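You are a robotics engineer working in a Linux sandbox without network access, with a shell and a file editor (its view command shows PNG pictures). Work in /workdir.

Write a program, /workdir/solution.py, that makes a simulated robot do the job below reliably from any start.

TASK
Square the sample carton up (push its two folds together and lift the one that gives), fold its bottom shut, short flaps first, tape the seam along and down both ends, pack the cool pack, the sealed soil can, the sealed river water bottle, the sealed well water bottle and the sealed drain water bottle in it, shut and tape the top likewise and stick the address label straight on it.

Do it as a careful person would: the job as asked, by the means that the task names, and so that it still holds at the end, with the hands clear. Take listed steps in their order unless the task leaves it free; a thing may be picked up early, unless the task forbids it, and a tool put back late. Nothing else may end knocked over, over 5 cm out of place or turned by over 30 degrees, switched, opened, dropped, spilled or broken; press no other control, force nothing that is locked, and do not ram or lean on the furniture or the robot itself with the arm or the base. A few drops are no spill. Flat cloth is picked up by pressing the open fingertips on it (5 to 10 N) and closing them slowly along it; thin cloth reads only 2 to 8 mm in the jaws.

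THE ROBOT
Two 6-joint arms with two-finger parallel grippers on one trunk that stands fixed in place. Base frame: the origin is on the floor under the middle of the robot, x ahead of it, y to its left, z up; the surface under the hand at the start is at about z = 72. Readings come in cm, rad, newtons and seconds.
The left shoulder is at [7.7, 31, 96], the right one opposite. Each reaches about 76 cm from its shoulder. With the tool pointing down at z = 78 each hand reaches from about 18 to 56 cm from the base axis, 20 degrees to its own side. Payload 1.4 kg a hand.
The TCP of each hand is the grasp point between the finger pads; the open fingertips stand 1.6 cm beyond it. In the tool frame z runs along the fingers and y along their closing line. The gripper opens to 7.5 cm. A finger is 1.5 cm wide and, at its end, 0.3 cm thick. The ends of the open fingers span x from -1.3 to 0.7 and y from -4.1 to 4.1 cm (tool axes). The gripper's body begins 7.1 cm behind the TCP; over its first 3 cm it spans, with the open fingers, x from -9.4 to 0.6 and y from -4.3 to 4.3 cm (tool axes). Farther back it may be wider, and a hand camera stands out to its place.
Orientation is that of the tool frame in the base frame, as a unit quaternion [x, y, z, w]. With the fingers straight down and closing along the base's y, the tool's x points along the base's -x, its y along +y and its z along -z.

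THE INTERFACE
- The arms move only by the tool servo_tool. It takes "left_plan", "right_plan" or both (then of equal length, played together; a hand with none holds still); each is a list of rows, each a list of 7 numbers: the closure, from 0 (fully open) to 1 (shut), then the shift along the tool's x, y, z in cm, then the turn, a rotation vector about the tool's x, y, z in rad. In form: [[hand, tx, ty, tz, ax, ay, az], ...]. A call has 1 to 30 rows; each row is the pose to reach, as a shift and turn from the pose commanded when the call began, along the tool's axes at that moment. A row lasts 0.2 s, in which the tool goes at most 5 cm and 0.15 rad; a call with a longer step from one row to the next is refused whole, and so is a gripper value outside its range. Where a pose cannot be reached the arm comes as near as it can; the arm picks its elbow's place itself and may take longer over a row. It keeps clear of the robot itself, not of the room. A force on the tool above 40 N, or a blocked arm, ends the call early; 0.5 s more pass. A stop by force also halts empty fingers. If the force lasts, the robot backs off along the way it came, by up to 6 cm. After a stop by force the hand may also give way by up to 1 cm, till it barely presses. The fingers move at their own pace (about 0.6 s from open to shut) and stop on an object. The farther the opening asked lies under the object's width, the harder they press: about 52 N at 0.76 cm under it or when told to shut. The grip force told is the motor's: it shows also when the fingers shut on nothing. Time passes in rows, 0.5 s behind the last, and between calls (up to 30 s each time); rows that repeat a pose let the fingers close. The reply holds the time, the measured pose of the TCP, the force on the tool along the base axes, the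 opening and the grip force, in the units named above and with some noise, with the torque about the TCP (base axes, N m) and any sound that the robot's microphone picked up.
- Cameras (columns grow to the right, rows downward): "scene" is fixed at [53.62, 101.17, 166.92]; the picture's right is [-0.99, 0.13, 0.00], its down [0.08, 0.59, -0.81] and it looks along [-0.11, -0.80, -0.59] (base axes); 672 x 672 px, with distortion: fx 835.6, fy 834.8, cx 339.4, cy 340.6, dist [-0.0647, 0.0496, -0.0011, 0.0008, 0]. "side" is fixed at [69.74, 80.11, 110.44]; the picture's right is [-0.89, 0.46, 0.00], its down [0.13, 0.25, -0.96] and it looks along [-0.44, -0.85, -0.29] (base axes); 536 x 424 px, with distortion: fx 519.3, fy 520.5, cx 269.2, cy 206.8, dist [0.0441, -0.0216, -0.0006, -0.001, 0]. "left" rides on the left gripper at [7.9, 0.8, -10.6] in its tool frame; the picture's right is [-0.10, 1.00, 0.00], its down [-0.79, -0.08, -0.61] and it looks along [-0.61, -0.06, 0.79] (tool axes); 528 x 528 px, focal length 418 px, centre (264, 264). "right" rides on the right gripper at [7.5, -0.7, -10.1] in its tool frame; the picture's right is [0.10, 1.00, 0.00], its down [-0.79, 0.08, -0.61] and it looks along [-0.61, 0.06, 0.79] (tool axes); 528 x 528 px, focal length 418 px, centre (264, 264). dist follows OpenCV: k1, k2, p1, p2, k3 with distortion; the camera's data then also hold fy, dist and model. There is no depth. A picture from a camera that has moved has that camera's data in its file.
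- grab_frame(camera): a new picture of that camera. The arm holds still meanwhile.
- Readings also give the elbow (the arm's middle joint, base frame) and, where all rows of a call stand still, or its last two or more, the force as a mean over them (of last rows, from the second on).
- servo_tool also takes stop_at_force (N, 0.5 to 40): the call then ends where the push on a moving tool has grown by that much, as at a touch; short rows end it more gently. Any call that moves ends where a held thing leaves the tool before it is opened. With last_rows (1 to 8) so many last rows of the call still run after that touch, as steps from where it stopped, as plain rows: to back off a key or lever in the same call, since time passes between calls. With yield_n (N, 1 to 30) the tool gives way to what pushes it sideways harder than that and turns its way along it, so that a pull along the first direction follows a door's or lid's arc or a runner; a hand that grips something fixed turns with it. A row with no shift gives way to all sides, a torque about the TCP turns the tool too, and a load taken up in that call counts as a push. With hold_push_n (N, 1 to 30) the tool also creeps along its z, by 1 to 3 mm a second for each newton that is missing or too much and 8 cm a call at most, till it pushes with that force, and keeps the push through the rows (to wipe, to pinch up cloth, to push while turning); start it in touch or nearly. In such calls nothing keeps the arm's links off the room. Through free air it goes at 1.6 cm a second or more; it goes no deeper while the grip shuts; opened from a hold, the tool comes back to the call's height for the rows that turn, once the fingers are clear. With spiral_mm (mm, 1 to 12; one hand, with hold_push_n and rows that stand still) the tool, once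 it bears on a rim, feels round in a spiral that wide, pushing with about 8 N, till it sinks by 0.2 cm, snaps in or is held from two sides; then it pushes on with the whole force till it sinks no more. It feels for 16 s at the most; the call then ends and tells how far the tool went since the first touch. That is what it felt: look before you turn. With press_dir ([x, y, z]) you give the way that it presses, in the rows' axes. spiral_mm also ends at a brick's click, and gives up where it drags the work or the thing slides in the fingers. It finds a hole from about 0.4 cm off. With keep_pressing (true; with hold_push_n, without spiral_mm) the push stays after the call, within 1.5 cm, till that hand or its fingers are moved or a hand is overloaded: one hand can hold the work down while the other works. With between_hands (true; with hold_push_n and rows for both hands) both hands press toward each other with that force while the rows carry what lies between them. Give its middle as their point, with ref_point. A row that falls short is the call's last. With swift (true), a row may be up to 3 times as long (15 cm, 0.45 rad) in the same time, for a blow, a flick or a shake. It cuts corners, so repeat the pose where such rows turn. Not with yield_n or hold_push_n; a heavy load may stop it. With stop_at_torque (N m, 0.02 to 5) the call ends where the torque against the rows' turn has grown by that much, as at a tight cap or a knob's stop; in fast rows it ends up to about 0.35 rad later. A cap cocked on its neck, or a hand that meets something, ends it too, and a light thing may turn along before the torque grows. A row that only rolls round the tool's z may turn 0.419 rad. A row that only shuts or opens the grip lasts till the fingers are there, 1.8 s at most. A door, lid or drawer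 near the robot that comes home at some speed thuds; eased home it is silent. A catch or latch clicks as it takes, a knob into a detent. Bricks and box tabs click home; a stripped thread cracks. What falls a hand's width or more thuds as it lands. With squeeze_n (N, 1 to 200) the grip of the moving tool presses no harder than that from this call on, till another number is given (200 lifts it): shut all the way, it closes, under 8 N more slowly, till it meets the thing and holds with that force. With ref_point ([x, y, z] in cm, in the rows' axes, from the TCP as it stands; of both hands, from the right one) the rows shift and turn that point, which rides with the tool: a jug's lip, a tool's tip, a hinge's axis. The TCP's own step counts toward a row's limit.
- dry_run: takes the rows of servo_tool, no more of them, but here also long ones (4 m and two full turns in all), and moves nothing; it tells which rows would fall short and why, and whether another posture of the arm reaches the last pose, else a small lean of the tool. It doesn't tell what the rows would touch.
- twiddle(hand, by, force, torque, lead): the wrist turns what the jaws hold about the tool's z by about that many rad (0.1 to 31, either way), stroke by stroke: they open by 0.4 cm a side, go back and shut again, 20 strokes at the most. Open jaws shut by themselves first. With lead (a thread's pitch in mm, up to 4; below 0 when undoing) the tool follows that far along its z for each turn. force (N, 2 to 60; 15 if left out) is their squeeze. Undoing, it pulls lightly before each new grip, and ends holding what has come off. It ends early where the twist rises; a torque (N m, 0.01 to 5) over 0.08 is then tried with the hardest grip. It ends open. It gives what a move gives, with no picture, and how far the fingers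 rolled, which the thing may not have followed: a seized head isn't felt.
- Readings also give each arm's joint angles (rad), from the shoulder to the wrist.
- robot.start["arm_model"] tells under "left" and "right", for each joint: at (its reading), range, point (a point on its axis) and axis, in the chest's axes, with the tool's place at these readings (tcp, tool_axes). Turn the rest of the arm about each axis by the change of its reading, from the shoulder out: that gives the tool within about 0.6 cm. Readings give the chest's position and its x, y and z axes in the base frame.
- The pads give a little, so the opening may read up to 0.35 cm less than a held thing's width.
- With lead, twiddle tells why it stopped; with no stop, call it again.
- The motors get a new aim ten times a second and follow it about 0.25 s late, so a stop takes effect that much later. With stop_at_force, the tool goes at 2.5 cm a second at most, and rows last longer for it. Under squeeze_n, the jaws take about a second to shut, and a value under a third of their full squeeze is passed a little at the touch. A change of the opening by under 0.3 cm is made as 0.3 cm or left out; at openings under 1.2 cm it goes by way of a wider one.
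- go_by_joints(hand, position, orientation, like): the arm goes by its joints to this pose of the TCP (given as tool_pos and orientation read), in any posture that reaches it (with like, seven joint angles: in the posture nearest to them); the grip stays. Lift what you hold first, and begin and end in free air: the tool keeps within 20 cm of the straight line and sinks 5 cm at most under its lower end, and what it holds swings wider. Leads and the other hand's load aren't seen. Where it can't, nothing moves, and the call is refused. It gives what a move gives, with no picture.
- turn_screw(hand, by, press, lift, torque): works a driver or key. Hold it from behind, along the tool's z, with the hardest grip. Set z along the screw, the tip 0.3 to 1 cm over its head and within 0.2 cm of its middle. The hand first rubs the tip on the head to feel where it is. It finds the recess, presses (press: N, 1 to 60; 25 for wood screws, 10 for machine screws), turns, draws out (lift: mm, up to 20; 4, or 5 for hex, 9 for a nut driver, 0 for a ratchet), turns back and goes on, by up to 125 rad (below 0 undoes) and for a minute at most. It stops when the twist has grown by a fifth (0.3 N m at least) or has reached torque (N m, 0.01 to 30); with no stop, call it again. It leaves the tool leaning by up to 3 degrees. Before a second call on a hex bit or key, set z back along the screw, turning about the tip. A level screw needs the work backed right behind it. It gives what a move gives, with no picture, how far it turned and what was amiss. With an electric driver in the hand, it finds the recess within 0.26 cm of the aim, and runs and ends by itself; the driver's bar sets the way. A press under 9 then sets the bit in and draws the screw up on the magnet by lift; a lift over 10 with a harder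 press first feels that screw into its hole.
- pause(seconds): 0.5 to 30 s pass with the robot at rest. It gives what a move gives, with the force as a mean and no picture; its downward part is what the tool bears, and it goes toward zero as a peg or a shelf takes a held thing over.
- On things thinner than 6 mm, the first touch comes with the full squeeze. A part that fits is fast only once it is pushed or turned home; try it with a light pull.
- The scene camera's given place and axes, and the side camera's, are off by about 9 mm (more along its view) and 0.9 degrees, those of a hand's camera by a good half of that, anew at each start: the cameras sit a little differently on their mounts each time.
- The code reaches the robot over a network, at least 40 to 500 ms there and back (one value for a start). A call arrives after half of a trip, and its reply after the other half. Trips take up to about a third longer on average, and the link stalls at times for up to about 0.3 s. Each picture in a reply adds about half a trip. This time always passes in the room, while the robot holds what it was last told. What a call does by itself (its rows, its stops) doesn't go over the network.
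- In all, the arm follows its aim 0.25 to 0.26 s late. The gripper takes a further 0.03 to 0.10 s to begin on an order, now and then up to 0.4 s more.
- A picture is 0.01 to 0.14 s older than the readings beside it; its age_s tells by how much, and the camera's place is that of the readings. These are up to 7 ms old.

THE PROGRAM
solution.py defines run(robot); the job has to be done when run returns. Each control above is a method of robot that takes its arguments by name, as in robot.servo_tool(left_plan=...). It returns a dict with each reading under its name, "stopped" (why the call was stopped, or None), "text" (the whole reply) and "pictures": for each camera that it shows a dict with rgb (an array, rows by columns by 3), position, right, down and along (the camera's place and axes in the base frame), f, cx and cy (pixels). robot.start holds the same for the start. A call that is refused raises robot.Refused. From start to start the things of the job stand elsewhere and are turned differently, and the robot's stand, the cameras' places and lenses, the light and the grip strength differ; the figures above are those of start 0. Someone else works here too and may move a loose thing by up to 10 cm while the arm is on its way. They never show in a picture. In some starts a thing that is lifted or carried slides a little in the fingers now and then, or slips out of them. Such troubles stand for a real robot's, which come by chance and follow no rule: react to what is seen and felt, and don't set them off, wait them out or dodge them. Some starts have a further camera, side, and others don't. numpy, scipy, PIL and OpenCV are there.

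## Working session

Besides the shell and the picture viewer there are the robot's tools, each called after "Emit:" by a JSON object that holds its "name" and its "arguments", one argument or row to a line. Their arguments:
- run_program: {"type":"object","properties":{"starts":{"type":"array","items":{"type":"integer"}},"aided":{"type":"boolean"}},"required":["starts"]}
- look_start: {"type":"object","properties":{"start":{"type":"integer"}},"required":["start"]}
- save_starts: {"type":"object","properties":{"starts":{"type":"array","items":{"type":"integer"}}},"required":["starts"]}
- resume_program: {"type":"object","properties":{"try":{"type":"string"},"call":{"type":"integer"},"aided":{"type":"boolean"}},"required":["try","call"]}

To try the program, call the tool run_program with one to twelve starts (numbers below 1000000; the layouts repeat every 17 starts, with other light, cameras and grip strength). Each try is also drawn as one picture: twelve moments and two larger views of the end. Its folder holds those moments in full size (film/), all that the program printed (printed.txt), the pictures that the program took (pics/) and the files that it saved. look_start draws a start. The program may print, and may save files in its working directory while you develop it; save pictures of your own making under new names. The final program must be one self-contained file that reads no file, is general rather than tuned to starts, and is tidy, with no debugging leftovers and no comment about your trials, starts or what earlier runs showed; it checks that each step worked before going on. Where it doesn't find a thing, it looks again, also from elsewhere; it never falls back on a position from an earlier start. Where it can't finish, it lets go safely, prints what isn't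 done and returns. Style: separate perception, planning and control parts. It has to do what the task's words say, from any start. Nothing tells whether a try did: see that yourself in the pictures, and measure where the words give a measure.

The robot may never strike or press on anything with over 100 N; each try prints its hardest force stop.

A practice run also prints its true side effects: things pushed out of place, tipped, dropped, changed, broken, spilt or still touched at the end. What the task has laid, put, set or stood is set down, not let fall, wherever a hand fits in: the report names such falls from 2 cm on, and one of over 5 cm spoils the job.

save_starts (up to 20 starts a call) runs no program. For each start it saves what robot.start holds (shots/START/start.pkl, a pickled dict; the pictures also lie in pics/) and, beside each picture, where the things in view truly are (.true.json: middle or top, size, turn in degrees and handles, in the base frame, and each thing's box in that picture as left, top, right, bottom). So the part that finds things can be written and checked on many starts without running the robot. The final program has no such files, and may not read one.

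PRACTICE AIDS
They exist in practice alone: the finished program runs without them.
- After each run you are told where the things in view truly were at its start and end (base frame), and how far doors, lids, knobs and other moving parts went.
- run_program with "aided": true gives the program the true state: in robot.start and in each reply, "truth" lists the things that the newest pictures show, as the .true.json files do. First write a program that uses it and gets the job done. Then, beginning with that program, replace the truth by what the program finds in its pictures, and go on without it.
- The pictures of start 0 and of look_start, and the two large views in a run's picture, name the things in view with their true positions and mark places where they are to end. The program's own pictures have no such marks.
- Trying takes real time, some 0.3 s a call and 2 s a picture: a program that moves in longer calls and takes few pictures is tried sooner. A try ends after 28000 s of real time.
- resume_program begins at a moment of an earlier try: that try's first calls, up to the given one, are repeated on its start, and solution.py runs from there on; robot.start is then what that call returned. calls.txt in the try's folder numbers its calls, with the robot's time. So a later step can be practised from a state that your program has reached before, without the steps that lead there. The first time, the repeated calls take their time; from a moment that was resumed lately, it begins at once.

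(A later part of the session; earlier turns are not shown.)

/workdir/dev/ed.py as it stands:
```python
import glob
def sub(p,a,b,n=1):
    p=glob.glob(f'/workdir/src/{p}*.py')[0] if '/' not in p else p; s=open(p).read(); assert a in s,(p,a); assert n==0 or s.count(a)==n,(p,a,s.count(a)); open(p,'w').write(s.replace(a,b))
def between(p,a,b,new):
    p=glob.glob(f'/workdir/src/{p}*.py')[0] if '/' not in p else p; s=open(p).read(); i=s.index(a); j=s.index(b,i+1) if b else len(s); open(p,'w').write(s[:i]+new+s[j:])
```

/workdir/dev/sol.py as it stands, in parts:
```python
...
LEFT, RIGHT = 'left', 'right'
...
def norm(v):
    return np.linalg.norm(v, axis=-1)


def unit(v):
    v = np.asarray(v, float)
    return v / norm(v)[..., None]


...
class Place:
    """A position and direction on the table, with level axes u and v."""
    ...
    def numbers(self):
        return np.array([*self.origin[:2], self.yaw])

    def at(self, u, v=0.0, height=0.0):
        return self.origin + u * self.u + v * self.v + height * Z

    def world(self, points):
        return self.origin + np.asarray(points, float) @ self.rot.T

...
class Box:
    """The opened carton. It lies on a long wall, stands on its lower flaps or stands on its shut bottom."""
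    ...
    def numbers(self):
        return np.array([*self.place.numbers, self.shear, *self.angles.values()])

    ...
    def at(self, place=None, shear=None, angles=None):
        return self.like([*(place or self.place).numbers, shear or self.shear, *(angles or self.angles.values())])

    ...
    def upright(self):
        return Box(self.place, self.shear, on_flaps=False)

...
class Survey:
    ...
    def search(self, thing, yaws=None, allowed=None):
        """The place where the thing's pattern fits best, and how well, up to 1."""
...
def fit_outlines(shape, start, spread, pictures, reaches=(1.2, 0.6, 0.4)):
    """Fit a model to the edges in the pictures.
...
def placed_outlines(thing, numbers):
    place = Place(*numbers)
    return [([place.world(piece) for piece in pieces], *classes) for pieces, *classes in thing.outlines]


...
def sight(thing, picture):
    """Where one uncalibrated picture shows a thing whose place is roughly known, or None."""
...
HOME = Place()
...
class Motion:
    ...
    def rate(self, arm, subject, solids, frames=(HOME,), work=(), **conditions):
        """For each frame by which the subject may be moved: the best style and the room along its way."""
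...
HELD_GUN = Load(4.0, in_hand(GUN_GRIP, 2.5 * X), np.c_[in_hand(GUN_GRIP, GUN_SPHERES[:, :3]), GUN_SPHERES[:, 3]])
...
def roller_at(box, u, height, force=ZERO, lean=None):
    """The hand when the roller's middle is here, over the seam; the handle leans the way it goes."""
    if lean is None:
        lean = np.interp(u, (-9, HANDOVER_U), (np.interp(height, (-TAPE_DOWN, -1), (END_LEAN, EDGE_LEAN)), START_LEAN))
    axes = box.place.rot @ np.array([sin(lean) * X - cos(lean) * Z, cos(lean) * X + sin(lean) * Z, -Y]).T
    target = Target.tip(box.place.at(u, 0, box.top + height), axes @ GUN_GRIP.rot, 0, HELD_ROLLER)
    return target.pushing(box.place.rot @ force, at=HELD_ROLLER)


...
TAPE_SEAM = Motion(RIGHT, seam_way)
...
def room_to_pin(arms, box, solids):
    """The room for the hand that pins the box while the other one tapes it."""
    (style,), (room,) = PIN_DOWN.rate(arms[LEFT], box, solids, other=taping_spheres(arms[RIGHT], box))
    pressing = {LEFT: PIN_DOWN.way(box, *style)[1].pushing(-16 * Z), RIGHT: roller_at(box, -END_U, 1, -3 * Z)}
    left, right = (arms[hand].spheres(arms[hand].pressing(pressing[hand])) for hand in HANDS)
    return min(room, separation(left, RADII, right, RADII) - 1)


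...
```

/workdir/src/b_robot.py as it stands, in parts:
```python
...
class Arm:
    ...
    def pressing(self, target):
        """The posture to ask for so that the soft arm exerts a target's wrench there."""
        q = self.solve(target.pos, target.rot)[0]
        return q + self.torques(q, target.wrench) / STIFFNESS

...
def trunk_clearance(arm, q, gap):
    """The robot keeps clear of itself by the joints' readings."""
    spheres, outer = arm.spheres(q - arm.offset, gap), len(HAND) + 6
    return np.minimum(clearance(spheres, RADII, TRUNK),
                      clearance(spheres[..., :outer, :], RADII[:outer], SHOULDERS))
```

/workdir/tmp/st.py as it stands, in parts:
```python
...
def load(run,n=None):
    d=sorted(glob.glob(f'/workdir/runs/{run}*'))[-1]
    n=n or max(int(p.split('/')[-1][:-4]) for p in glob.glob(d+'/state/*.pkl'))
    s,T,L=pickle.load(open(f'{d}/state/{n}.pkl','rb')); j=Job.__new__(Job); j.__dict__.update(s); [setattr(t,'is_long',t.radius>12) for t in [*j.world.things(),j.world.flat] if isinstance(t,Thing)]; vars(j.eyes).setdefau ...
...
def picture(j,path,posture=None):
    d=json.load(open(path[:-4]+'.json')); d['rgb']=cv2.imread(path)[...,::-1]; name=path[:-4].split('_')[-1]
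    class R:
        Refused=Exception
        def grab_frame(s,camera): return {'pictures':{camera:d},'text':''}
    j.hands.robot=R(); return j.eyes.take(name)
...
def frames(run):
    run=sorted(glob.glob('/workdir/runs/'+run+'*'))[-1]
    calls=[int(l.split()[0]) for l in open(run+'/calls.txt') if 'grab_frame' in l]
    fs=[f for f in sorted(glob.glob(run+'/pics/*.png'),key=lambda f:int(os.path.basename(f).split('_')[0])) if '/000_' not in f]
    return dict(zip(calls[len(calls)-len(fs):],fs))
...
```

```bash
cd /workdir; grep -h "roller -1[0-9]" runs/142_start88/log.txt | tail -22 | cut -c1-140
```

```text
#346 roll:3217 R 24,7,99 e0.0,-0.2,-0.0 a1 g2.2 F3,-5,0 | roller -12.4,0.0,-4.3  heard: rip
#347 roll:3217 R 25,6,99 e-0.1,0.0,0.1 a0 g2.2 F3,-5,0 | roller -12.4,0.1,-4.7 
#348 roll:3217 R 25,5,100 e-0.0,-0.0,-0.0 a1 g2.2 F3,-5,0 | roller -12.4,0.0,-4.8 
#349 roll:3217 R 26,5,101 e0.0,-0.0,-0.1 a1 g2.2 F3,-5,0 | roller -12.3,0.1,-4.9 
#350 roll:3217 R 26,4,102 e-0.0,-0.0,0.0 a1 g2.2 F3,-5,0 | roller -12.2,0.1,-4.7 
#351 roll:3217 R 27,3,102 e-0.0,0.0,0.1 a1 g2.2 F3,-5,0 | roller -12.3,0.1,-4.7  heard: snap
#352 roll:3217 R 25,5,102 e-0.1,0.1,-0.1 a0 g2.2 | roller -15.6,0.0,-5.0 
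#355 tape_seam:3308 R 25,5,112 e-0.1,0.2,-0.2 a0 g2.2 | roller -15.7,0.0,4.6 
#640 roll:3217 R 26,10,91 e-0.1,-0.1,-0.0 a1 g2.2 F0,0,-6 | roller -10.8,0.2,1.0 
#641 roll:3217 R 25,11,91 e-0.4,0.6,-0.7 a7 g2.2 F0,0,-6 | roller -13.2,0.7,-2.0 
#642 roll:3217 R 25,11,90 e-0.2,0.2,-0.3 a1 g2.2 | roller -13.7,0.1,-2.7 
#643 roll:3217 R 25,11,90 e-0.3,-0.1,-0.2 a1 g2.2 F3,-5,0 | roller -12.9,-0.4,-2.4  heard: rip
#644 roll:3217 R 25,11,90 e-0.2,-0.1,-0.1 a1 g2.2 F3,-5,0 | roller -12.9,-0.1,-2.1 
#645 roll:3217 R 26,10,91 e-0.1,-0.1,-0.1 a1 g2.2 F3,-5,0 | roller -12.8,0.1,-3.3 
#646 roll:3217 R 27,8,91 e-0.1,-0.1,0.0 a1 g2.2 F3,-5,0 | roller -12.8,0.1,-4.4  heard: rip
#647 roll:3217 R 27,8,91 e-0.2,-0.1,0.0 a1 g2.2 F3,-5,0 | roller -12.8,0.1,-4.8 
#648 roll:3217 R 27,7,92 e-0.1,-0.0,-0.0 a1 g2.2 F3,-5,0 | roller -12.8,0.1,-4.9 
#649 roll:3217 R 28,6,93 e-0.0,-0.1,0.0 a1 g2.2 F3,-5,0 | roller -12.7,0.1,-4.9 
#650 roll:3217 R 28,5,94 e-0.1,-0.0,-0.1 a1 g2.2 F3,-5,0 | roller -12.7,0.0,-4.9 
#651 roll:3217 R 29,4,95 e-0.1,0.0,0.0 a1 g2.2 F3,-5,0 | roller -12.8,0.0,-4.8  heard: snap
#652 roll:3217 R 27,7,95 e-0.2,0.1,0.0 a0 g2.2 | roller -16.1,0.1,-5.0 
#655 tape_seam:3308 R 27,7,104 e-0.2,0.2,-0.3 a0 g2.2 | roller -16.2,0.1,4.5 
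```

```bash
cd /workdir; for d in $(ls -d runs/*/ | sort); do f=$d/sol_copy.py; [ -f $f ] && echo "$(basename $d) $(grep -h '^START_LEAN' $f)"; done | awk '{k=$0; sub(/^[^ ]+ /,"",k); if(k!=p){print; p=k}}'; grep -h "e-\?[0-9].* a[4-9] .*roller -1[23]" runs/14[23]*/log.txt | cut -c1-110 | head -12
```

```text
090_start0 START_LEAN, EDGE_LEAN, END_LEAN, CUT_LEAN = 10, 78, 54, 34
#305 roll:3217 R 26,6,98 e-0.3,0.4,-0.9 a7 g2.2 F0,0,-6 | roller -13.6,0.6,-2.2 
#644 roll:3217 R 28,8,91 e-0.4,0.3,-1.2 a7 g2.2 F0,0,-6 | roller -13.6,0.5,-2.4 
#344 roll:3217 R 25,12,99 e-0.5,0.4,-0.8 a6 g2.2 F0,0,-6 | roller -13.5,0.6,-1.7 
#805 roll:3217 R 27,13,91 e-0.5,0.4,-1.0 a6 g2.2 F0,0,-6 | roller -13.6,0.4,-1.9 
#341 roll:3217 R 23,9,99 e-0.4,0.7,-0.6 a6 g2.2 F0,0,-6 | roller -13.1,0.9,-1.5 
#641 roll:3217 R 25,11,91 e-0.4,0.6,-0.7 a7 g2.2 F0,0,-6 | roller -13.2,0.7,-2.0 
#343 roll:3217 R 27,9,99 e-0.3,0.3,-1.1 a6 g2.2 F0,0,-6 | roller -12.8,0.7,-1.8 
#704 roll:3217 R 31,10,91 e-0.4,0.4,-0.9 a6 g2.2 F0,0,-6 | roller -12.8,0.6,-1.5 
#280 roll:3217 R 26,11,98 e-0.4,0.5,-0.4 a7 g2.2 F0,0,-6 | roller -13.0,0.8,-1.6 
#679 roll:3217 R 27,13,91 e-0.5,0.7,-0.4 a6 g2.2 F0,0,-6 | roller -13.1,0.6,-1.3 
#265 roll:3217 R 26,13,98 e-0.4,0.4,-0.7 a7 g2.2 F0,0,-6 | roller -12.3,0.8,-1.9 
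#638 roll:3217 R 30,14,91 e-0.6,0.3,-0.5 a7 g2.2 F0,0,-6 | roller -12.3,0.6,-1.6 
```

```bash
cd /workdir; cat > tmp/p4.py <<'EOF'
from st import *
import re
for run in sys.argv[1:]:
    d=glob.glob('/workdir/runs/'+run)[0]; log=open(d+'/log.txt').read()
    n=int(re.search(r'checkpoint (\d+) 9 pack',log)[1])
    j,T=load(run,n); w=j.world; arms=j.arms; arm=arms[RIGHT]
    places=[Place(*p) for p in ((38,-16,-60),(38,-12,-54),(40,-12,-60),(40,-8,-52),(42,-16,-52),(42,-16,-60),(44,-12,-60),(44,-18,-60),(44,-22,-60))]
    print(run,[p.numbers.astype(int).tolist() for p in places])
    for lean in (78,72,68,64):
      sol.EDGE_LEAN=lean
      for box in (Box(HOME,90),Box(HOME,90).upright()):
        t=TAPE_SEAM.rate(arm,box,[],places,held=HELD_GUN.spheres)[1]
        p=[room_to_pin(arms,box.at(p),[]) for p in places]
        c=[min(trunk_clearance(arm,arm.pressing(roller_at(box.at(p),u,h,f)),2.2) for u,h,f in ((-9,1,-7.5*Z),(-13,1,-6*Z),(-13.1,-2.3,6*X),(-13.1,-4.7,6*X))) for p in places]
        print(lean,int(box.on_flaps),' '.join(f'T{a:4.1f} p{b:4.1f} c{d:4.1f} |' for a,b,d in zip(t,p,c)))
EOF
cd tmp; python3 p4.py 143_start109
```

```text
143_start109 [[38, -16, -60], [38, -12, -54], [40, -12, -60], [40, -8, -52], [42, -16, -52], [42, -16, -60], [44, -12, -60], [44, -18, -60], [44, -22, -60]]
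78 1 T 1.9 p 2.5 c 3.4 | T 0.1 p 2.7 c 1.6 | T 3.3 p 1.8 c 4.8 | T 1.0 p 1.8 c 2.5 | T 1.6 p 2.7 c 3.1 | T 4.8 p 2.2 c 6.3 | T 5.8 p 0.5 c 7.4 | T 6.1 p 1.4 c 7.6 | T 6.0 p 1.3 c 7.6 |
78 0 T-1.0 p 2.7 c 0.0 | T-1.0 p 2.9 c-0.0 | T-0.7 p 2.7 c 0.1 | T-1.1 p 2.8 c-0.4 | T-1.0 p 2.9 c 0.2 | T 0.1 p 2.7 c 0.6 | T 1.2 p 2.4 c 1.8 | T 1.3 p 2.3 c 2.0 | T 1.3 p 2.4 c 2.1 |
72 1 T 2.0 p 2.4 c 3.5 | T 0.2 p 2.7 c 1.8 | T 3.7 p 1.5 c 5.2 | T 1.4 p 1.9 c 2.9 | T 2.2 p 2.7 c 3.8 | T 5.2 p 0.8 c 6.7 | T 6.3 p-0.1 c 7.8 | T 6.5 p 0.8 c 8.0 | T 6.6 p 1.1 c 8.1 |
72 0 T 0.5 p 2.7 c 1.5 | T 0.2 p 2.9 c 1.4 | T 0.6 p 2.7 c 1.6 | T 0.4 p 2.7 c 1.2 | T 0.6 p 3.0 c 1.8 | T 1.1 p 2.7 c 2.1 | T 2.1 p 2.4 c 3.0 | T 2.2 p 2.4 c 3.2 | T 2.2 p 2.4 c 3.4 |
68 1 T 2.2 p 1.9 c 3.7 | T 0.4 p 2.7 c 1.9 | T 4.0 p 0.6 c 5.5 | T 1.9 p 2.0 c 3.4 | T 2.8 p 2.5 c 4.3 | T 5.4 p 0.8 c 6.9 | T 6.7 p-0.4 c 8.2 | T 6.8 p 0.5 c 8.3 | T 7.1 p 1.0 c 8.6 |
68 0 T 0.5 p 2.7 c 2.5 | T 0.4 p 2.9 c 1.9 | T 0.6 p 2.7 c 2.5 | T 0.4 p 2.7 c 2.1 | T 0.7 p 2.9 c 2.7 | T 1.5 p 2.6 c 3.1 | T 2.7 p 2.4 c 3.8 | T 2.8 p 2.4 c 4.1 | T 2.8 p 2.4 c 4.2 |
64 1 T 2.5 p 1.0 c 4.0 | T 0.6 p 2.4 c 2.2 | T 4.4 p 0.6 c 5.9 | T 2.3 p 2.0 c 3.8 | T 3.4 p 2.4 c 5.0 | T 5.7 p 0.6 c 7.2 | T 7.0 p-0.9 c 8.6 | T 7.2 p 0.2 c 8.7 | T 7.6 p 1.1 c 9.2 |
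64 0 T 0.5 p 2.7 c 3.1 | T 0.5 p 2.9 c 2.1 | T 0.6 p 2.7 c 3.2 | T 0.4 p 2.7 c 2.7 | T 0.7 p 2.9 c 3.3 | T 1.5 p 2.4 c 3.9 | T 2.9 p 1.6 c 4.7 | T 2.9 p 1.7 c 5.0 | T 2.9 p 1.8 c 4.9 |
```

```bash
cd /workdir/dev; python3 - <<'EOF'
from ed import *
sub('f_',"START_LEAN, EDGE_LEAN, END_LEAN, CUT_LEAN = 10, 78, 54, 34","START_LEAN, END_LEAN, CUT_LEAN = 10, 54, 34")
sub('f_',"""        lean = np.interp(u, (-9, HANDOVER_U), (np.interp(height, (-TAPE_DOWN, -1), (END_LEAN, EDGE_LEAN)), START_LEAN))
""","""        at_edge = 78 if box.on_flaps else 70                        # low over the other hand, but clear of the beam
        lean = np.interp(u, (-9, HANDOVER_U), (np.interp(height, (-TAPE_DOWN, -1), (END_LEAN, at_edge)), START_LEAN))
""")
EOF
grep -n EDGE_LEAN ../src/*.py; ./build; cat ../src/h_items.py ../src/k_items.py
```

```text
# ---- carrying the items

DIPS = np.array([90, 100, 110, 80, 72, 64, 56, 48, 40, 31, 22])
HEADS = np.arange(0, 360, 20)
GRIP_SLACK = 1.8                         # how much wider than an item the fingers open
EXTRA_CARRY = 0.6                        # the room (cm) that one more carry is worth
HOVER = 4, 5                             # how far the hand waits over an item, and back along the fingers
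UPRIGHT = np.eye(3)
# In the box: u, v, height, and a lean toward the robot that keeps the wrist off the far flap.
SLOTS = {'cool pack': (0, 0.8, 0.2, 8), 'soil can': (0, 0.4, 2.5, 3)}
BOTTLE_SLOTS = {False: [(-9.2, 0, 0, 0), (9.2, 0, 0, 0), (0, -5.5, 0, 0)],                      # standing
                True: [(-5.5, 4.9, 1.8, 20), (5.5, 4.9, 1.8, 19), (-5.5, -4.1, 1.8, -12)]}       # lying


def at_item(item, foot, head, dip, lean=UPRIGHT):
    """The open hand at an item, over this point of its foot."""
    point = foot + (item.grip_height + PAD[2]) * lean[:, 2]
    return Target.tip(point, lean @ aim(head, dip), item.width + GRIP_SLACK, PAD)


def item_load(item, grip):
    points = item.place.world(grid((-item.reach, 0, item.reach), (0,), np.linspace(0.3, 0.8, 2) * item.height))
    return Load(item.weight, in_hand(grip, points.mean(0)), as_spheres(in_hand(grip, points), item.width / 2))


def rate_grips(arms, hand, item, feet, heads, solids, work=(), able=True, lean=UPRIGHT, shift=0.0):
    """The room for a hand at an item and over it, for each foot point, heading and dip."""
    heads = np.asarray(heads, float)
    rot = lean @ aim(heads[:, None], DIPS)
    pos = np.asarray(feet)[:, None, None] + (item.grip_height + PAD[2]) * lean[:, 2] - rot @ PAD
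    pos += shift * heading(heads)[:, None]
    rot, room = np.broadcast_to(rot, pos.shape + (3,)), np.where(able, 2.5, -9.0) + 0 * pos[..., 0]
    other = arms[OTHER[hand]].spheres(PARKED, FULL_GAP)[::4], RADII[::4] + 4
    for lift, back in ((0, 0), (4, 0), (8, 0), (19, 0)) if work else ((0, 0), HOVER, (9, 0)):
        able = room > -1
        poses = pos[able] + lift * Z - back * rot[able][..., 2], rot[able], item.width + (1.2 if work else GRIP_SLACK)
        room[able] = np.minimum(room[able], ease(arms[hand], *poses, solids, other=other, work=work))
        if work:
            room[able] = np.minimum(room[able], 1 + room_at_work(*poses, work))
    return room - np.abs(DIPS - 90) / 150


class Goal:
    """Where an item may be set down: foot points, headings, and each hand's room for them at each dip."""

    def __init__(self, feet, heads, rooms, in_box=False, lean=UPRIGHT):
        self.feet, self.heads, self.rooms, self.in_box, self.lean = feet, heads, rooms, in_box, lean


def table_goal(world, arms, item, zone, near, solids=()):
    """Spots on the table that are clear of a zone, the better the nearer to a point."""
    feet = grid(np.arange(18, 74, 2), np.arange(-50, 60, 2), [TABLE_Z])
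    feet, radius = feet[world.table.inset(feet) > 3], item.width / 2 + 0.4
    points = feet[:, None, None] + heading(HEADS)[:, None] * np.unique([-item.reach, 0, item.reach])[:, None]
    solids, low = [*world.solids(item), *solids], zone[zone[:, 2] - zone[:, 3] < TABLE_Z + item.height + 1.8]
    free = (world.table.inset(points).min(-1) > radius + 1) & (clearance(points + Z, radius, solids) > 1.8)
    for index in np.flatnonzero(free.any(1)) if len(low) else ():
        free[index] &= separation(points[index, ..., :2], np.full(points.shape[2], radius), low[:, :2], low[:, 3]) > 2
    order = [index for index in norm(feet - near).argsort() if free[index].any()]
    order = order[:120:2] + order[120::6]
    feet, able = feet[order], free[order, :, None]
    stretch = np.min([norm((feet - arm.base)[:, :2]) for arm in arms.values()], 0)
    detour = (norm(feet - near) / 60 + np.maximum(0, stretch - 52) / 8)[:, None, None]
    rooms = {hand: np.min([rate_grips(arms, hand, item, feet, HEADS, solids, able=able, shift=shift)
                           for shift in {0, -item.reach}], 0) - detour for hand in HANDS}
    return Goal(feet, HEADS, rooms)


def box_goal(world, arms, item):
    """An item's slot in the box."""
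    u, v, height, lean = SLOTS.get(item.name) or BOTTLE_SLOTS[item.lying][
        sum(other.lying == item.lying for other in world.packed if other in world.bottles)]
    box = world.carton
    feet = [box.place.at(u, v, BOARD * 2 + height)]
    heads = box.place.yaw + np.arange(0, 360, 180 if item.period else 15)
    work, lean = box.panels() + [solid for other in world.packed for solid in other.solids()], turn(box.place.u, lean)
    rooms = {hand: rate_grips(arms, hand, item, feet, heads, world.solids(item, box), work, DIPS > 70, lean)
             for hand in HANDS}
    return Goal(feet, heads, rooms, True, lean)


class Carry:
    """How a hand takes an item and sets it down: at the same dip, so that the item stays upright."""

    def __init__(self, item, hand, dip, shift, pick_head, foot, set_head, lean):
        self.item, self.hand, self.dip, self.shift = item, hand, dip, shift
        self.pick_head, self.pick_yaw = pick_head, item.place.yaw
        self.foot, self.set_head, self.lean = foot, set_head, lean
        self.merit, self.final = 0.0, True

    def pick(self):
        item = self.item
        head = self.pick_head + (wrap(item.place.yaw - self.pick_yaw, item.period) if item.period else 0)
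        return at_item(item, item.place.origin + self.shift * heading(head), head, self.dip)

    def setting(self):
        return at_item(self.item, self.foot + self.shift * heading(self.set_head), self.set_head, self.dip, self.lean)

    def sweep(self, arms):
        """The spheres of the arm while it takes the item."""
        pick, arm = self.pick(), arms[self.hand]
        centres = arm.spheres(arm.solve(pick.pos + np.outer((0, 4), Z), pick.rot)[0], pick.gap).reshape(-1, 3)
        return np.c_[centres, np.resize(RADII, len(centres))]

    def blockers(self, world, arms):
        return [other for other in world.items
                if other is not self.item and room_for(self.sweep(arms), other.solids()) < 0.6]


def plan_carry(world, arms, item, goal, pinned):
    """The best single carry to a goal. Other items may have to give way first, but not the pinned ones."""
    best, fixed = None, world.solids(item, *(other for other in world.items if other not in pinned))
    takes = grid((0,), HEADS) if not item.period else grid(
        (0,) if goal.in_box else (0, -item.reach), item.place.yaw + np.array([0, 180]))
    for hand in HANDS if len(goal.feet) else ():
        sets = goal.rooms[hand].reshape(-1, len(DIPS))
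        for shift, head in takes:
            at = [item.place.origin + shift * heading(head)], [head]
            bare, amid = (rate_grips(arms, hand, item, *at, solids)[0, 0] for solids in (fixed, world.solids(item)))
            for dip in np.flatnonzero(np.minimum(bare, sets.max(0)) > -0.8):
                foot, turn_to = np.unravel_index(sets[:, dip].argmax(), goal.rooms[hand].shape[:2])
                carry = Carry(item, hand, DIPS[dip], shift, head, goal.feet[foot], goal.heads[turn_to], goal.lean)
                count = len(carry.blockers(world, arms))
                rooms = np.array([(bare if count else amid)[dip], sets[:, dip].max()])
                carry.merit = 0.8 * rooms.min() + 0.1 * rooms.sum() + shift / 12 - 1.3 * EXTRA_CARRY * count
                if not best or carry.merit > best.merit:
                    best = carry
    return best


def plan_bringing(world, arms, item, goal, pinned=(), relays=()):
    """The next carry that brings an item to a goal: at once, or to a new spot where it can be taken better."""
    if not any(np.any(rooms > -0.8) for rooms in goal.rooms.values()):
        return None
    direct, ends = plan_carry(world, arms, item, goal, pinned), {hand: goal.rooms[hand].max((0, 1)) for hand in HANDS}
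    price, used = EXTRA_CARRY * (1 + len(relays)), as_spheres(np.reshape(relays, (-1, 3)))
    if direct and direct.merit > np.max(list(ends.values())) - price:
        return direct
    spots = table_goal(world, arms, item, used, (item.place.origin + world.carton.place.at(-20, -15)) / 2)
    onward = np.max([np.minimum(spots.rooms[hand], ends[hand]) for hand in HANDS], (0, 3), initial=-9)
    onward = np.maximum(onward, np.minimum(spots.rooms[LEFT][..., 0], 0))
    onward = np.maximum(onward, np.roll(onward, len(HEADS) // 2, 1)) if item.period else onward.max(1, keepdims=True)
    spots.rooms = {hand: np.minimum(rooms, onward[..., None]) + 0.1 * (rooms - 2)
                   for hand, rooms in spots.rooms.items()}
    relay = plan_carry(world, arms, item, spots, pinned)
    if not relay or (direct and direct.merit > relay.merit - price):
        return direct
    relay.final = False
    return relay


class Packer(Worker):
    """Moving the items about."""

    carry = None                         # the one that was begun last

    def take_item(self, carry):
        """Pick an item up. Returns False if it no longer stands where the carry was planned for."""
        hands, item, hand, self.carry = self.hands, carry.item, carry.hand, carry
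        self.park(OTHER[hand])
        self.travel(hand, carry.pick().raised(HOVER[0]).backed(HOVER[1]))
        for _ in range(3):
            place = sight(item, self.eyes.take(hand)) or self.confirm(item, hand)
            moved, item.place = place.distance(item.place), place
            if moved > 2:
                return False
            grip = carry.pick()
            near = grip.raised(HOVER[0] / 2).backed(HOVER[1] / 2)
            hands.descend(hand, near, grip)
            if hands.lag(hand)[2] < 1.1:
                break
            hands.move(1.2, **{hand: near})                         # a finger has come down on it: look from closer
        else:
            raise Setback(f'the fingers do not get round the {item.name}')
        if item.grip_height > 3:
            hands.settle(hand, within=0.4)
        hands.grip(hand, 0)
        if not -0.7 < hands.gap(hand) - item.width < 1.1:
            raise Setback(f'the {item.name} is not in the fingers')
        hands.loads[hand] = item_load(item, grip)
        hands.move(1.5, **{hand: grip.raised(9).opened(0)})
        return True

    def set_item(self, carry, in_box):
        hands, item, hand, end = self.hands, carry.item, carry.hand, carry.setting().opened(0)
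        inward = (self.world.carton.place.origin - carry.foot) * [0.14, 0.14, 0]
        way = [end.raised(9)]
        if in_box:
            way = [end.raised(19).shifted(inward), end.raised(10).shifted(inward), end.raised(5)]
        self.travel(hand, way[0], without=(item,))
        hands.move(**{hand: way + [end.raised(1.2)]})
        hands.settle(hand)
        if hands.gap(hand) < item.width - 0.8:
            raise Setback(f'the {item.name} has slipped out')
        if hands.lag(hand)[2] > 1.2 and not in_box:
            raise Setback(f'something is under the {item.name}')
        hands.move(CREEP, **{hand: end.raised(0 if in_box else -0.4)})
        hands.loads[hand] = Load()
        item.place = Place(*carry.foot[:2], carry.set_head + carry.pick_yaw - carry.pick_head)
        item.place.origin[2] = carry.foot[2]
        gap = item.width + (1.2 if in_box else GRIP_SLACK)
        hands.move(**{hand: end})
        hands.grip(hand, gap)
        away = way[::-1] if in_box else [end.raised(HOVER[0]).backed(HOVER[1])]
        hands.move(2.5, **{hand: [target.opened(gap) for target in away]})

    def regain(self, carry):
        """After a setback: put the item back if it is still held, and find it again."""
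        hands, item, hand = self.hands, carry.item, carry.hand
        if hands.loads[hand].weight and hands.gap(hand) > item.width - 0.8:
            self.withdraw(hand)
            self.travel(hand, carry.pick().opened(0).raised(9), without=(item,))
            hands.move(**{hand: carry.pick().opened(0).raised(1.2)})
            hands.move(CREEP, **{hand: carry.pick().opened(0)})
        if hands.loads[hand].weight:
            hands.loads[hand] = Load()
            item.place = Place(*hands.pose(hand).pos[:2], item.place.yaw)
        hands.grip(hand, item.width + GRIP_SLACK)
        hands.move(**{hand: hands.targets[hand].raised(max(0, TABLE_Z + 12 - hands.targets[hand].pos[2]))})
        if not self.world.in_box(item):
            self.find(item)

    def bring(self, item, goal_for, zone=NO_SPHERES, pinned=()):
        """Bring an item to a goal, by way of another spot if need be; items in the way are moved first."""
        world, relays = self.world, []
        for _ in range(8):
            if world.in_box(item):
                return
            self.check_things()
            goal = goal_for(item)
            carry = plan_bringing(world, self.arms, item, goal, pinned, relays)
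            if carry is None:
                break
            blockers = carry.blockers(world, self.arms)
            if blockers and len(pinned) < 2:
                self.put_aside(blockers[0], np.vstack([zone, carry.sweep(self.arms)]), (*pinned, item))
                continue
            try:
                if self.take_item(carry):
                    self.set_item(carry, goal.in_box and carry.final)
                    if carry.final:
                        return
                    relays.append(carry.foot)
            except Setback as setback:
                print(f'Trying again: {setback}')
                self.regain(carry)
        raise Setback(f'no way to move the {item.name}')

    def put_aside(self, item, zone, pinned=()):
        box = Box(self.work, 90).upright().solids()
        self.bring(item, lambda _: table_goal(self.world, self.arms, item, zone, item.place.origin, box), zone, pinned)

    def clear(self, zone):
        """Move all items out of the spheres that the work needs."""
        for _ in range(8):
            for item in in_the_way(self.world, zone)[:1]:
                self.put_aside(item, zone)

    def pack(self):
        world = self.world
        while world.items:
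            item = world.items[0]
            self.bring(item, lambda _: box_goal(world, self.arms, item))
            world.packed.append(world.items.pop(0))
        self.park(*HANDS)
        self.find_box(1, 6)
```

```bash
cd /workdir; grep -n -B22 -A6 "not in the fingers" runs/143_start114/log.txt | cut -c1-170 | sed -n 1,40p; grep -h "^C \|carry" runs/14[123]*/log.txt | head -3
```

```text
511-carry soil can right 90 0.0 60 [40.4 -7.3 75.2] 128.82653057567737 1.1 True
512-#519 park:2480 L 37,51,111 e-0.1,0.2,-0.1 a0 g7.2 
513-#520 take_item:2707 R 28,8,82 e0.0,0.2,0.5 a1 g7.5 
514-#521 take_item:2707 R 28,8,82 e0.1,0.2,0.1 a1 g7.5 
515-#523 descend:809 R 28,7,74 e-0.0,-0.2,-0.3 a1 g7.5 
516-#524 descend:811 R 28,7,73 e-0.1,-0.3,-0.4 a1 g7.5 
517-#525 take_item:2723 R 28,7,73 e-0.1,-0.3,-0.5 a1 g5.2 
518-#526 take_item:2727 R 28,7,82 e0.1,-0.4,-0.8 a1 g5.2 
519-#527 set_item:2736 R 40,-7,95 e-0.2,-0.4,-0.2 a1 g5.2 
520-#528 set_item:2737 R 40,-7,77 e0.1,-0.1,0.2 a0 g5.2 
521-#529 set_item:2743 R 40,-7,76 e0.1,-0.1,0.2 a0 g5.2 
522-#530 set_item:2748 R 40,-7,76 e-0.2,-0.3,-0.1 a0 g5.2 
523-#531 set_item:2749 R 40,-7,76 e-0.2,-0.3,-0.2 a1 g6.6 
524-#532 set_item:2751 R 40,-7,95 e0.2,-0.3,-0.1 a1 g6.6 
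525-#535 look_at:2536 R 17,-38,93 e-0.1,-0.2,-0.1 a1 g7.5 
526-   find tape gun [ 22.6 -36.3 611.5] err [-1.8 -0.8 -1.5] [0.78, 0.56]
527-carry river water bottle left 48 0.0 0 [36. 12. 72.] 300 2.0 False
528-#537 park:2480 R 37,-51,111 e-0.2,0.0,-0.4 a0 g7.5 
529-#538 take_item:2707 L 59,21,86 e-0.1,-0.2,0.1 a0 g4.8 
530-#542 descend:809 L 61,21,79 e-0.1,-0.1,0.1 a1 g4.8 
531-#543 descend:811 L 61,21,78 e0.1,-0.0,0.2 a0 g4.8 
532-#544 take_item:2723 L 61,21,78 e0.1,-0.1,0.2 a0 g0.0  heard: thud
533:Trying again: the river water bottle is not in the fingers
534-#545 regain:2764 L 61,21,78 e0.1,-0.1,0.2 a0 g4.8 
535-#546 regain:2765 L 61,21,83 e-0.0,-0.0,-0.4 a0 g4.8 
536-#548 look_at:2536 L 59,22,87 e0.1,-0.2,0.2 a1 g7.5 
537-#550 look_at:2536 R 50,7,103 e-0.2,0.4,0.1 a1 g7.5 
538-#552 look_at:2536 L 50,21,91 e-0.1,-0.2,-0.3 a0 g7.5 
539-#554 look_at:2536 R 57,1,97 e-0.2,-0.0,-0.8 a1 g7.5 
carry cool pack right 40 0.0 6 [ 70. -26.  72.] 40 0.6 True
carry well water bottle left 48 0.0 0 [62. 14. 72.] 300 2.0 True
carry cool pack right 48 -3.1999999999999997 40 [44.  4. 72.] 320 0.8 False
```

```bash
cd /workdir; python3 - <<'EOF'
import glob,re,collections
C=collections.defaultdict(lambda:[0,0,[]])
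for f in sorted(glob.glob('runs/1[34]*/log.txt')):
    L=open(f).read().split('\ncarry ')[1:]
    for part in L:
        head=part.split('\n')[0]; m=re.match(r'(.*?) (left|right) (\d+)',head)
        kind='bottle' if 'bottle' in m[1] else m[1]; dip=int(m[3])
        body=part.split('checkpoint')[0]
        if 'take_item' not in body: continue
        k=(kind,dip); C[k][0]+=1
        t=re.search(r'Trying again: (.*)',body)
        if t: C[k][1]+=1; C[k][2].append(f.split('/')[1].replace('_start','s')+':'+t[1][-22:])
for k in sorted(C): print(k,C[k][0],C[k][1],C[k][2][:6])
EOF
```

```text
('bottle', 22) 9 2 ['132s38: is not in the fingers', '132s38:s now the measured one']
('bottle', 31) 20 6 ['132s38: is not in the fingers', '132s40: is not in the fingers', '132s40: is not in the fingers', '135s38: is not in the fingers', '136s62:le is not where it was', '136s62:le is not where it was']
('bottle', 40) 20 3 ['132s40:le is not where it was', '132s40: is not in the fingers', '143s117:le is not where it was']
('bottle', 48) 30 6 ['132s41: is not in the fingers', '132s41: is not in the fingers', '132s48: is not in the fingers', '136s65:s now the measured one', '143s114: is not in the fingers', '143s114:le is not where it was']
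('bottle', 56) 17 2 ['132s38:le is not where it was', '142s101: is not in the fingers']
('bottle', 64) 19 2 ['132s41: is not in the fingers', '132s41: is not in the fingers']
('bottle', 72) 10 2 ['143s114:le is not where it was', '143s114:le is not where it was']
('bottle', 80) 8 0 []
('bottle', 90) 143 6 ['135s38:s now the measured one', '135s38:s now the measured one', '136s55:s now the measured one', '141s73:s now the measured one', '141s77:s now the measured one', '143s107:s now the measured one']
('bottle', 100) 40 1 ['141s71:s now the measured one']
('bottle', 110) 60 0 []
('cool pack', 40) 7 0 []
('cool pack', 48) 14 1 ['132s51: is not in the fingers']
('cool pack', 56) 18 2 ['132s51:s now the measured one', '141s79: is not in the fingers']
('cool pack', 64) 11 1 ['141s70: is not in the fingers']
('cool pack', 72) 22 1 ['143s110: is not in the fingers']
('cool pack', 80) 11 0 []
('cool pack', 90) 64 13 ['142s100: is not in the fingers', '142s100: is not in the fingers', '142s100: is not in the fingers', '142s100: is not in the fingers', '142s100: is not in the fingers', '142s100: is not in the fingers']
('cool pack', 100) 9 5 ['136s58: is not in the fingers', '142s100: is not in the fingers', '142s100: is not in the fingers', '142s100: is not in the fingers', '142s100: is not in the fingers']
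('cool pack', 110) 4 1 ['142s100: is not in the fingers']
('soil can', 40) 3 0 []
('soil can', 48) 16 1 ['142s99:s now the measured one']
('soil can', 56) 4 0 []
('soil can', 64) 4 0 []
('soil can', 72) 3 0 []
('soil can', 90) 63 5 ['136s55:s now the measured one', '141s77:s now the measured one', '142s86:s now the measured one', '142s99:s now the measured one', '143s115:s now the measured one']
('soil can', 100) 3 0 []
('soil can', 110) 1 0 []
```

```bash
cd /workdir; cat > tmp/h1.py <<'EOF'
from st import *
import re
rows=[]
for d in sorted(glob.glob('/workdir/runs/14[23]_start*'))[int(sys.argv[1])::2]:
    run=d.split('/')[-1]; log=open(d+'/log.txt').read(); fr=frames(run)
    n=int(re.search(r'checkpoint (\d+) 1 find',log)[1]); j,T=load(run,n)
    for part in log.split('\ncarry ')[1:]:
        m=re.match(r'(.*?) water bottle (left|right) (\d+)',part)
        if not m: continue
        body=part.split('checkpoint')[0]
        t=re.search(r'#(\d+) descend:\d+ .*\n#\d+ descend:\d+ [LR] (\S+),(\S+),(\S+)',body)
        tk=[int(x) for x in re.findall(r'#(\d+) take_item',body)]
        if not t or not tk: continue
        c=max(x for x in tk if x<int(t[1]))+1
        if c not in fr: continue
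        item=[b for b in j.world.bottles if b.name.startswith(m[1])][0]; item.place=Place(float(t[2]),float(t[3]))
        if float(t[4])<76: continue
        p=picture(j,fr[c]); s=sight(item,p)
        def shape(x): return [([piece+x[2]*Z for piece in pieces],*cl) for pieces,*cl in placed_outlines(item,(x[0],x[1],0))]
        st=s or item.place
        x,q=fit_outlines(shape,[*st.origin[:2],0],[2,2,1.5],[p],(2.0,1.2,0.6,0.4))
        cam=p.pos-item.place.at(0,0,7)
        print(run[:3]+run[9:],c,m[2][0],m[3],'cam d %.0f el %.0f'%(norm(cam),np.degrees(np.arcsin(unit(cam)[2]))),'sight',s is not None,'dxy',x[:2]-st.origin[:2],'dz %.1f q %.2f'%(x[2],q),'FAIL' if 'not in the fingers' in body else '',flush=True)
EOF
cd tmp; (python3 h1.py 0 > a1.txt & python3 h1.py 1 > a2.txt; wait); cat a1.txt a2.txt | sort -k4 -n | awk '$4<80 || NR%5==0' | cut -c1-100
```

```text
14289 471 l 22 cam d 18 el 8 sight True dxy [ 0.1 -0.3] dz -0.1 q 0.77 
14291 458 l 22 cam d 21 el 6 sight True dxy [ 1.  -0.4] dz -0.2 q 0.98 
14295 536 l 22 cam d 21 el 6 sight True dxy [-0.6  0.1] dz 0.1 q 0.86 
143106 429 l 22 cam d 19 el 9 sight True dxy [ 0.1 -0.1] dz -0.0 q 0.74 
143110 438 l 22 cam d 17 el 10 sight False dxy [ 0.6 -1.7] dz -0.5 q 0.67 
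14291 491 l 31 cam d 20 el 15 sight True dxy [0.9 0. ] dz -0.3 q 0.90 
143104 492 l 31 cam d 19 el 16 sight True dxy [ 0.3 -0.7] dz -0.3 q 0.80 
142101 480 l 40 cam d 20 el 24 sight False dxy [-0.2 -0.8] dz -0.9 q 0.60 
14288 483 l 40 cam d 20 el 23 sight True dxy [ 0.5 -0. ] dz -0.2 q 0.96 
143117 493 l 40 cam d 20 el 24 sight True dxy [ 0.8 -0.3] dz -0.5 q 0.89 
14288 120 r 48 cam d 19 el 34 sight True dxy [0.4 0.2] dz -0.3 q 1.00 
14291 426 l 48 cam d 21 el 31 sight False dxy [ 0.4 -0.7] dz -0.5 q 0.57 
14295 474 l 48 cam d 21 el 29 sight True dxy [ 0.5 -0. ] dz -0.3 q 1.00 
14299 394 l 48 cam d 21 el 29 sight False dxy [0.5 0.3] dz -0.3 q 0.42 
14299 527 l 48 cam d 21 el 31 sight True dxy [ 0.7 -0. ] dz -0.5 q 0.98 
143110 491 l 48 cam d 20 el 32 sight True dxy [ 0.8 -0. ] dz -0.6 q 1.00 
143114 539 l 48 cam d 20 el 34 sight False dxy [1.1 0. ] dz -1.3 q 1.00 FAIL
142101 68 l 56 cam d 21 el 38 sight True dxy [ 1.  -0.1] dz -0.9 q 1.00 FAIL
14288 453 r 56 cam d 20 el 40 sight True dxy [0.4 0.3] dz -0.5 q 1.00 
143104 78 l 56 cam d 20 el 39 sight True dxy [ 0.6 -0.5] dz -0.7 q 0.95 
143114 103 l 56 cam d 21 el 39 sight True dxy [ 0.8 -0. ] dz -0.8 q 1.00 
143115 443 l 56 cam d 21 el 38 sight False dxy [-0.2 -0.3] dz -0.5 q 0.63 
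14292 453 l 64 cam d 21 el 44 sight True dxy [ 0.5 -0. ] dz -0.5 q 1.00 
14295 124 l 64 cam d 21 el 43 sight True dxy [ 0.5 -0. ] dz -0.5 q 1.00 
14295 505 l 64 cam d 22 el 43 sight True dxy [ 0.6 -0. ] dz -0.6 q 0.98 
14297 145 l 64 cam d 21 el 45 sight True dxy [ 0.1 -0. ] dz -0.1 q 1.00 
143115 508 l 64 cam d 21 el 47 sight True dxy [ 0.1 -0.7] dz -0.8 q 1.00 
143104 385 l 72 cam d 21 el 54 sight True dxy [ 0.3 -0.6] dz -1.1 q 1.00 
143107 124 l 72 cam d 21 el 53 sight True dxy [ 0.3 -0. ] dz -0.5 q 1.00 
143107 435 l 72 cam d 21 el 54 sight True dxy [ 0.4 -0. ] dz -0.7 q 0.88 
143115 538 r 72 cam d 21 el 56 sight True dxy [0.4 0. ] dz -0.7 q 1.00 
143115 95 r 72 cam d 22 el 51 sight True dxy [0.4 0. ] dz -0.6 q 1.00 
143103 117 l 80 cam d 21 el 59 sight True dxy [ 0.3 -0. ] dz -0.6 q 1.00 
142100 84 l 90 cam d 21 el 66 sight True dxy [ 0.1 -0. ] dz -0.4 q 1.00 
14286 556 l 90 cam d 21 el 68 sight True dxy [ 0.3 -0. ] dz -0.7 q 1.00 
14289 412 l 90 cam d 21 el 69 sight True dxy [ 0.1 -0. ] dz -0.4 q 1.00 
14291 509 r 90 cam d 22 el 68 sight True dxy [0.2 0.2] dz -0.7 q 1.00 
14294 446 l 90 cam d 22 el 68 sight True dxy [ 0.2 -0. ] dz -0.4 q 1.00 
14296 533 r 90 cam d 21 el 70 sight True dxy [ 0.1 -0.2] dz -0.5 q 1.00 
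143103 544 l 90 cam d 21 el 68 sight True dxy [0.2 0. ] dz -0.6 q 1.00 
143106 353 l 90 cam d 21 el 69 sight True dxy [-0.  0.] dz 0.0 q 0.95 
143107 541 l 90 cam d 22 el 70 sight True dxy [0.2 0.1] dz -0.6 q 1.00 
143110 79 r 90 cam d 22 el 70 sight True dxy [-0.1  0.1] dz -0.3 q 1.00 
143115 569 l 90 cam d 21 el 67 sight True dxy [0.1 0.2] dz -0.7 q 1.00 
142101 434 r 100 cam d 21 el 77 sight True dxy [-0.   0.2] dz -0.8 q 1.00 
14288 439 r 100 cam d 20 el 78 sight True dxy [0.1 0.1] dz -0.5 q 1.00 
14295 490 r 100 cam d 21 el 79 sight True dxy [-0.1  0. ] dz -0.2 q 1.00 
143104 462 l 100 cam d 22 el 75 sight True dxy [0.  0.2] dz -0.8 q 1.00 
143117 465 r 100 cam d 22 el 75 sight True dxy [-0.1  0.1] dz -0.7 q 1.00 
14291 443 r 110 cam d 22 el 88 sight True dxy [-0. -0.] dz -0.3 q 1.00 
14296 474 r 110 cam d 22 el 87 sight True dxy [-0.  0.] dz -0.3 q 1.00 
14299 559 l 110 cam d 23 el 86 sight True dxy [-0. -0.] dz -0.3 q 1.00 
143106 488 r 110 cam d 22 el 85 sight True dxy [-0.1  0. ] dz -0.6 q 1.00 
143109 448 l 110 cam d 21 el 81 sight True dxy [ 0. -0.] dz 0.1 q 1.00 
143115 552 r 110 cam d 22 el 86 sight True dxy [ 0. -0.] dz -0.7 q 1.00 
```

```bash
cd /workdir; grep -n "squeeze_n\|options" src/*.py | cut -c1-170; sed -n '/def relax/,$p' src/c_control.py; sed -n '/^class Place/,/^class /p' src/a_geometry.py
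```

```text
src/c_control.py:104:    def move(self, speed=2.0, turn_rate=7.0, ramp=1.0, rest=1, options=None, **ways):
src/c_control.py:125:        self.play({hand: path + path[-1:] * rest for hand, path in paths.items()}, options)
src/c_control.py:136:    def grip(self, hand, gap, rest=2, **options):
src/c_control.py:137:        self.play({hand: [self.targets[hand].opened(gap)] * (1 + rest)}, options)
src/c_control.py:195:    def play(self, paths, options=None):
src/c_control.py:209:            self.send(rows[first:first + self.CALL_ROWS], options or {})
src/c_control.py:225:    def send(self, rows, options):
src/c_control.py:227:        reply = self.call('servo_tool', **self.plans(rows), **options)
    def relax(self, *hands):
        """Let the hands' push fade."""
        self.move(**{hand: self.targets[hand].slack() for hand in hands})

    def settle(self, *hands, within=0.5):
        """In free air: learn how far the joints rest off their targets and make up for it."""
        off = [hand for hand in hands if norm(self.lag(hand)) > within]
        for hand in off:
            target = self.targets[hand]
            error = self.arms[hand].solve(target.pos, target.rot)[0] - self.joints(hand)
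            error[np.abs(error) < 0.004] = 0
            self.droop[hand] = np.clip(self.droop[hand] + 0.85 * error, -0.035, 0.035)
            self.drag[hand] = np.where(error, np.sign(error), self.drag[hand])
        if off:
            self.move(**{hand: self.targets[hand] for hand in off})

    def descend(self, hand, *way):
        """Come down to a target that lies close over something hard."""
        self.move(1.2, **{hand: [*way[:-1], way[-1].raised(1.4)]})
        self.settle(hand, within=0.4)
        self.move(CREEP, **{hand: way[-1]})

    def skim(self, hand, start, way):
        """Go a level way in short steps, keeping the height closely, till something holds the hand back."""
        trim = 0.0
        for distance in np.arange(0, norm(way), 0.6):
            self.move(CREEP, **{hand: start.shifted(distance * unit(way) + trim * Z)})
            if self.lag(hand) @ unit(way) < -0.7:
                return
            trim -= 0.7 * (self.lag(hand)[2] + trim)
        raise Setback('nothing was felt')

    def commands(self, hand, path):
        """The poses to ask for so that the soft arm comes to the path's targets."""
        arm, path = self.arms[hand], [self.targets[hand]] + path
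        rots = np.array([target.rot for target in path])
        q, leeway = arm.solve(np.array([target.pos for target in path]), rots)
        if leeway.min() < min(leeway[0], 0) - 0.15:
            raise Setback('a way is out of reach')
        wrench = np.array([target.wrench for target in path]) + self.loads[hand].wrench(rots)
        drags = [self.drag[hand]]
        for step in np.diff(q, axis=0):
            drags.append(np.clip(drags[-1] + step / math.radians(0.4), -1, 1))
        self.drag[hand], drags = drags[-1], np.array(drags)
        q += arm.torques(q, wrench) / STIFFNESS + STICTION * drags + self.droop[hand] - arm.bending(q, wrench, drags)
        return list(zip(*arm.pose(np.clip(q[1:], JOINT_LOW + 0.01, JOINT_HIGH - 0.01))))

    def play(self, paths, options=None):
        """Send each hand's targets as rows; a row is split where its command would step too far."""
        wanted = {hand: self.commands(hand, path) for hand, path in paths.items()}
        now, rows = {hand: self.command[hand] for hand in paths}, []
        for index in range(len(next(iter(paths.values())))):
            steps = {hand: (wanted[hand][index][0] - pos, to_rotvec(rot.T @ wanted[hand][index][1]))
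                     for hand, (pos, rot) in now.items()}
            parts = math.ceil(max(1, *(max(norm(shift) / self.ROW_SHIFT, norm(twist) / self.ROW_TURN)
                                       for shift, twist in steps.values())))
            for share in np.arange(1, parts + 1) / parts:
                rows.append({hand: (pos + share * steps[hand][0], rot @ from_rotvec(share * steps[hand][1]),
                                    paths[hand][index]) for hand, (pos, rot) in now.items()})
            now = {hand: wanted[hand][index] for hand in paths}
        for first in range(0, len(rows), self.CALL_ROWS):
            self.send(rows[first:first + self.CALL_ROWS], options or {})

    def plans(self, rows):
        """The rows as the robot takes them: shifts and turns from each hand's present command."""
        plans = {}
        for hand in rows[0]:
            origin, axes = self.command[hand]
            plans[hand + '_plan'] = [
                [float(np.clip(1 - target.gap / FULL_GAP, 0, 1)), *((pos - origin) @ axes).tolist(),
                 *to_rotvec(axes.T @ rot).tolist()] for pos, rot, target in (row[hand] for row in rows)]
        return plans

    def note(self, row):
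        for hand, (pos, rot, target) in row.items():
            self.command[hand], self.targets[hand] = (pos, rot), target

    def send(self, rows, options):
        start = {hand: (*self.command[hand], self.targets[hand]) for hand in rows[0]}
        reply = self.call('servo_tool', **self.plans(rows), **options)
        short = re.search(r'out of reach.*?row (\d+)', reply['text'])
        played = [start] + rows[:int(short[1]) if short else None]
        self.note(played[-1])
        if short and not reply['stopped']:                          # back to the last pose that was in reach
            reply = self.call('servo_tool', **self.plans(played[-2:-1]))
            self.note(played[-2])
            self.adrift.update(start)
        if reply['stopped']:                                        # the robot now holds the poses that it has got to
            for hand in HANDS:
                self.command[hand] = self.read_pose(hand)
                self.adopt(hand)
            self.adrift.update(HANDS)
        if short or reply['stopped']:
            raise Stopped(reply['stopped'] or 'the arm cannot go there')
class Place:
    """A position and direction on the table, with level axes u and v."""

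    def __init__(self, x=0.0, y=0.0, yaw=0.0):
        self.origin = np.array([x, y, TABLE_Z], float)
        self.yaw = float(yaw)
        self.rot = spin(2, math.radians(yaw))
        self.u, self.v = self.rot[:, 0], self.rot[:, 1]

    @property
    def numbers(self):
        return np.array([*self.origin[:2], self.yaw])

    def at(self, u, v=0.0, height=0.0):
        return self.origin + u * self.u + v * self.v + height * Z

    def world(self, points):
        return self.origin + np.asarray(points, float) @ self.rot.T

    def local(self, points):
        return (np.asarray(points, float) - self.origin) @ self.rot

    def aim(self, head, dip, roll=0):
        return aim(self.yaw + head, dip, roll)

    def moved(self, u=0.0, v=0.0, yaw=0.0):
        return Place(*self.at(u, v)[:2], self.yaw + yaw)

    def toward(self, other, share):
        step = other.numbers - self.numbers
        return Place(*(self.numbers + share * np.array([step[0], step[1], wrap(step[2])])))

    def distance(self, other):
        return float(norm(self.origin - other.origin))


class Solid:
```

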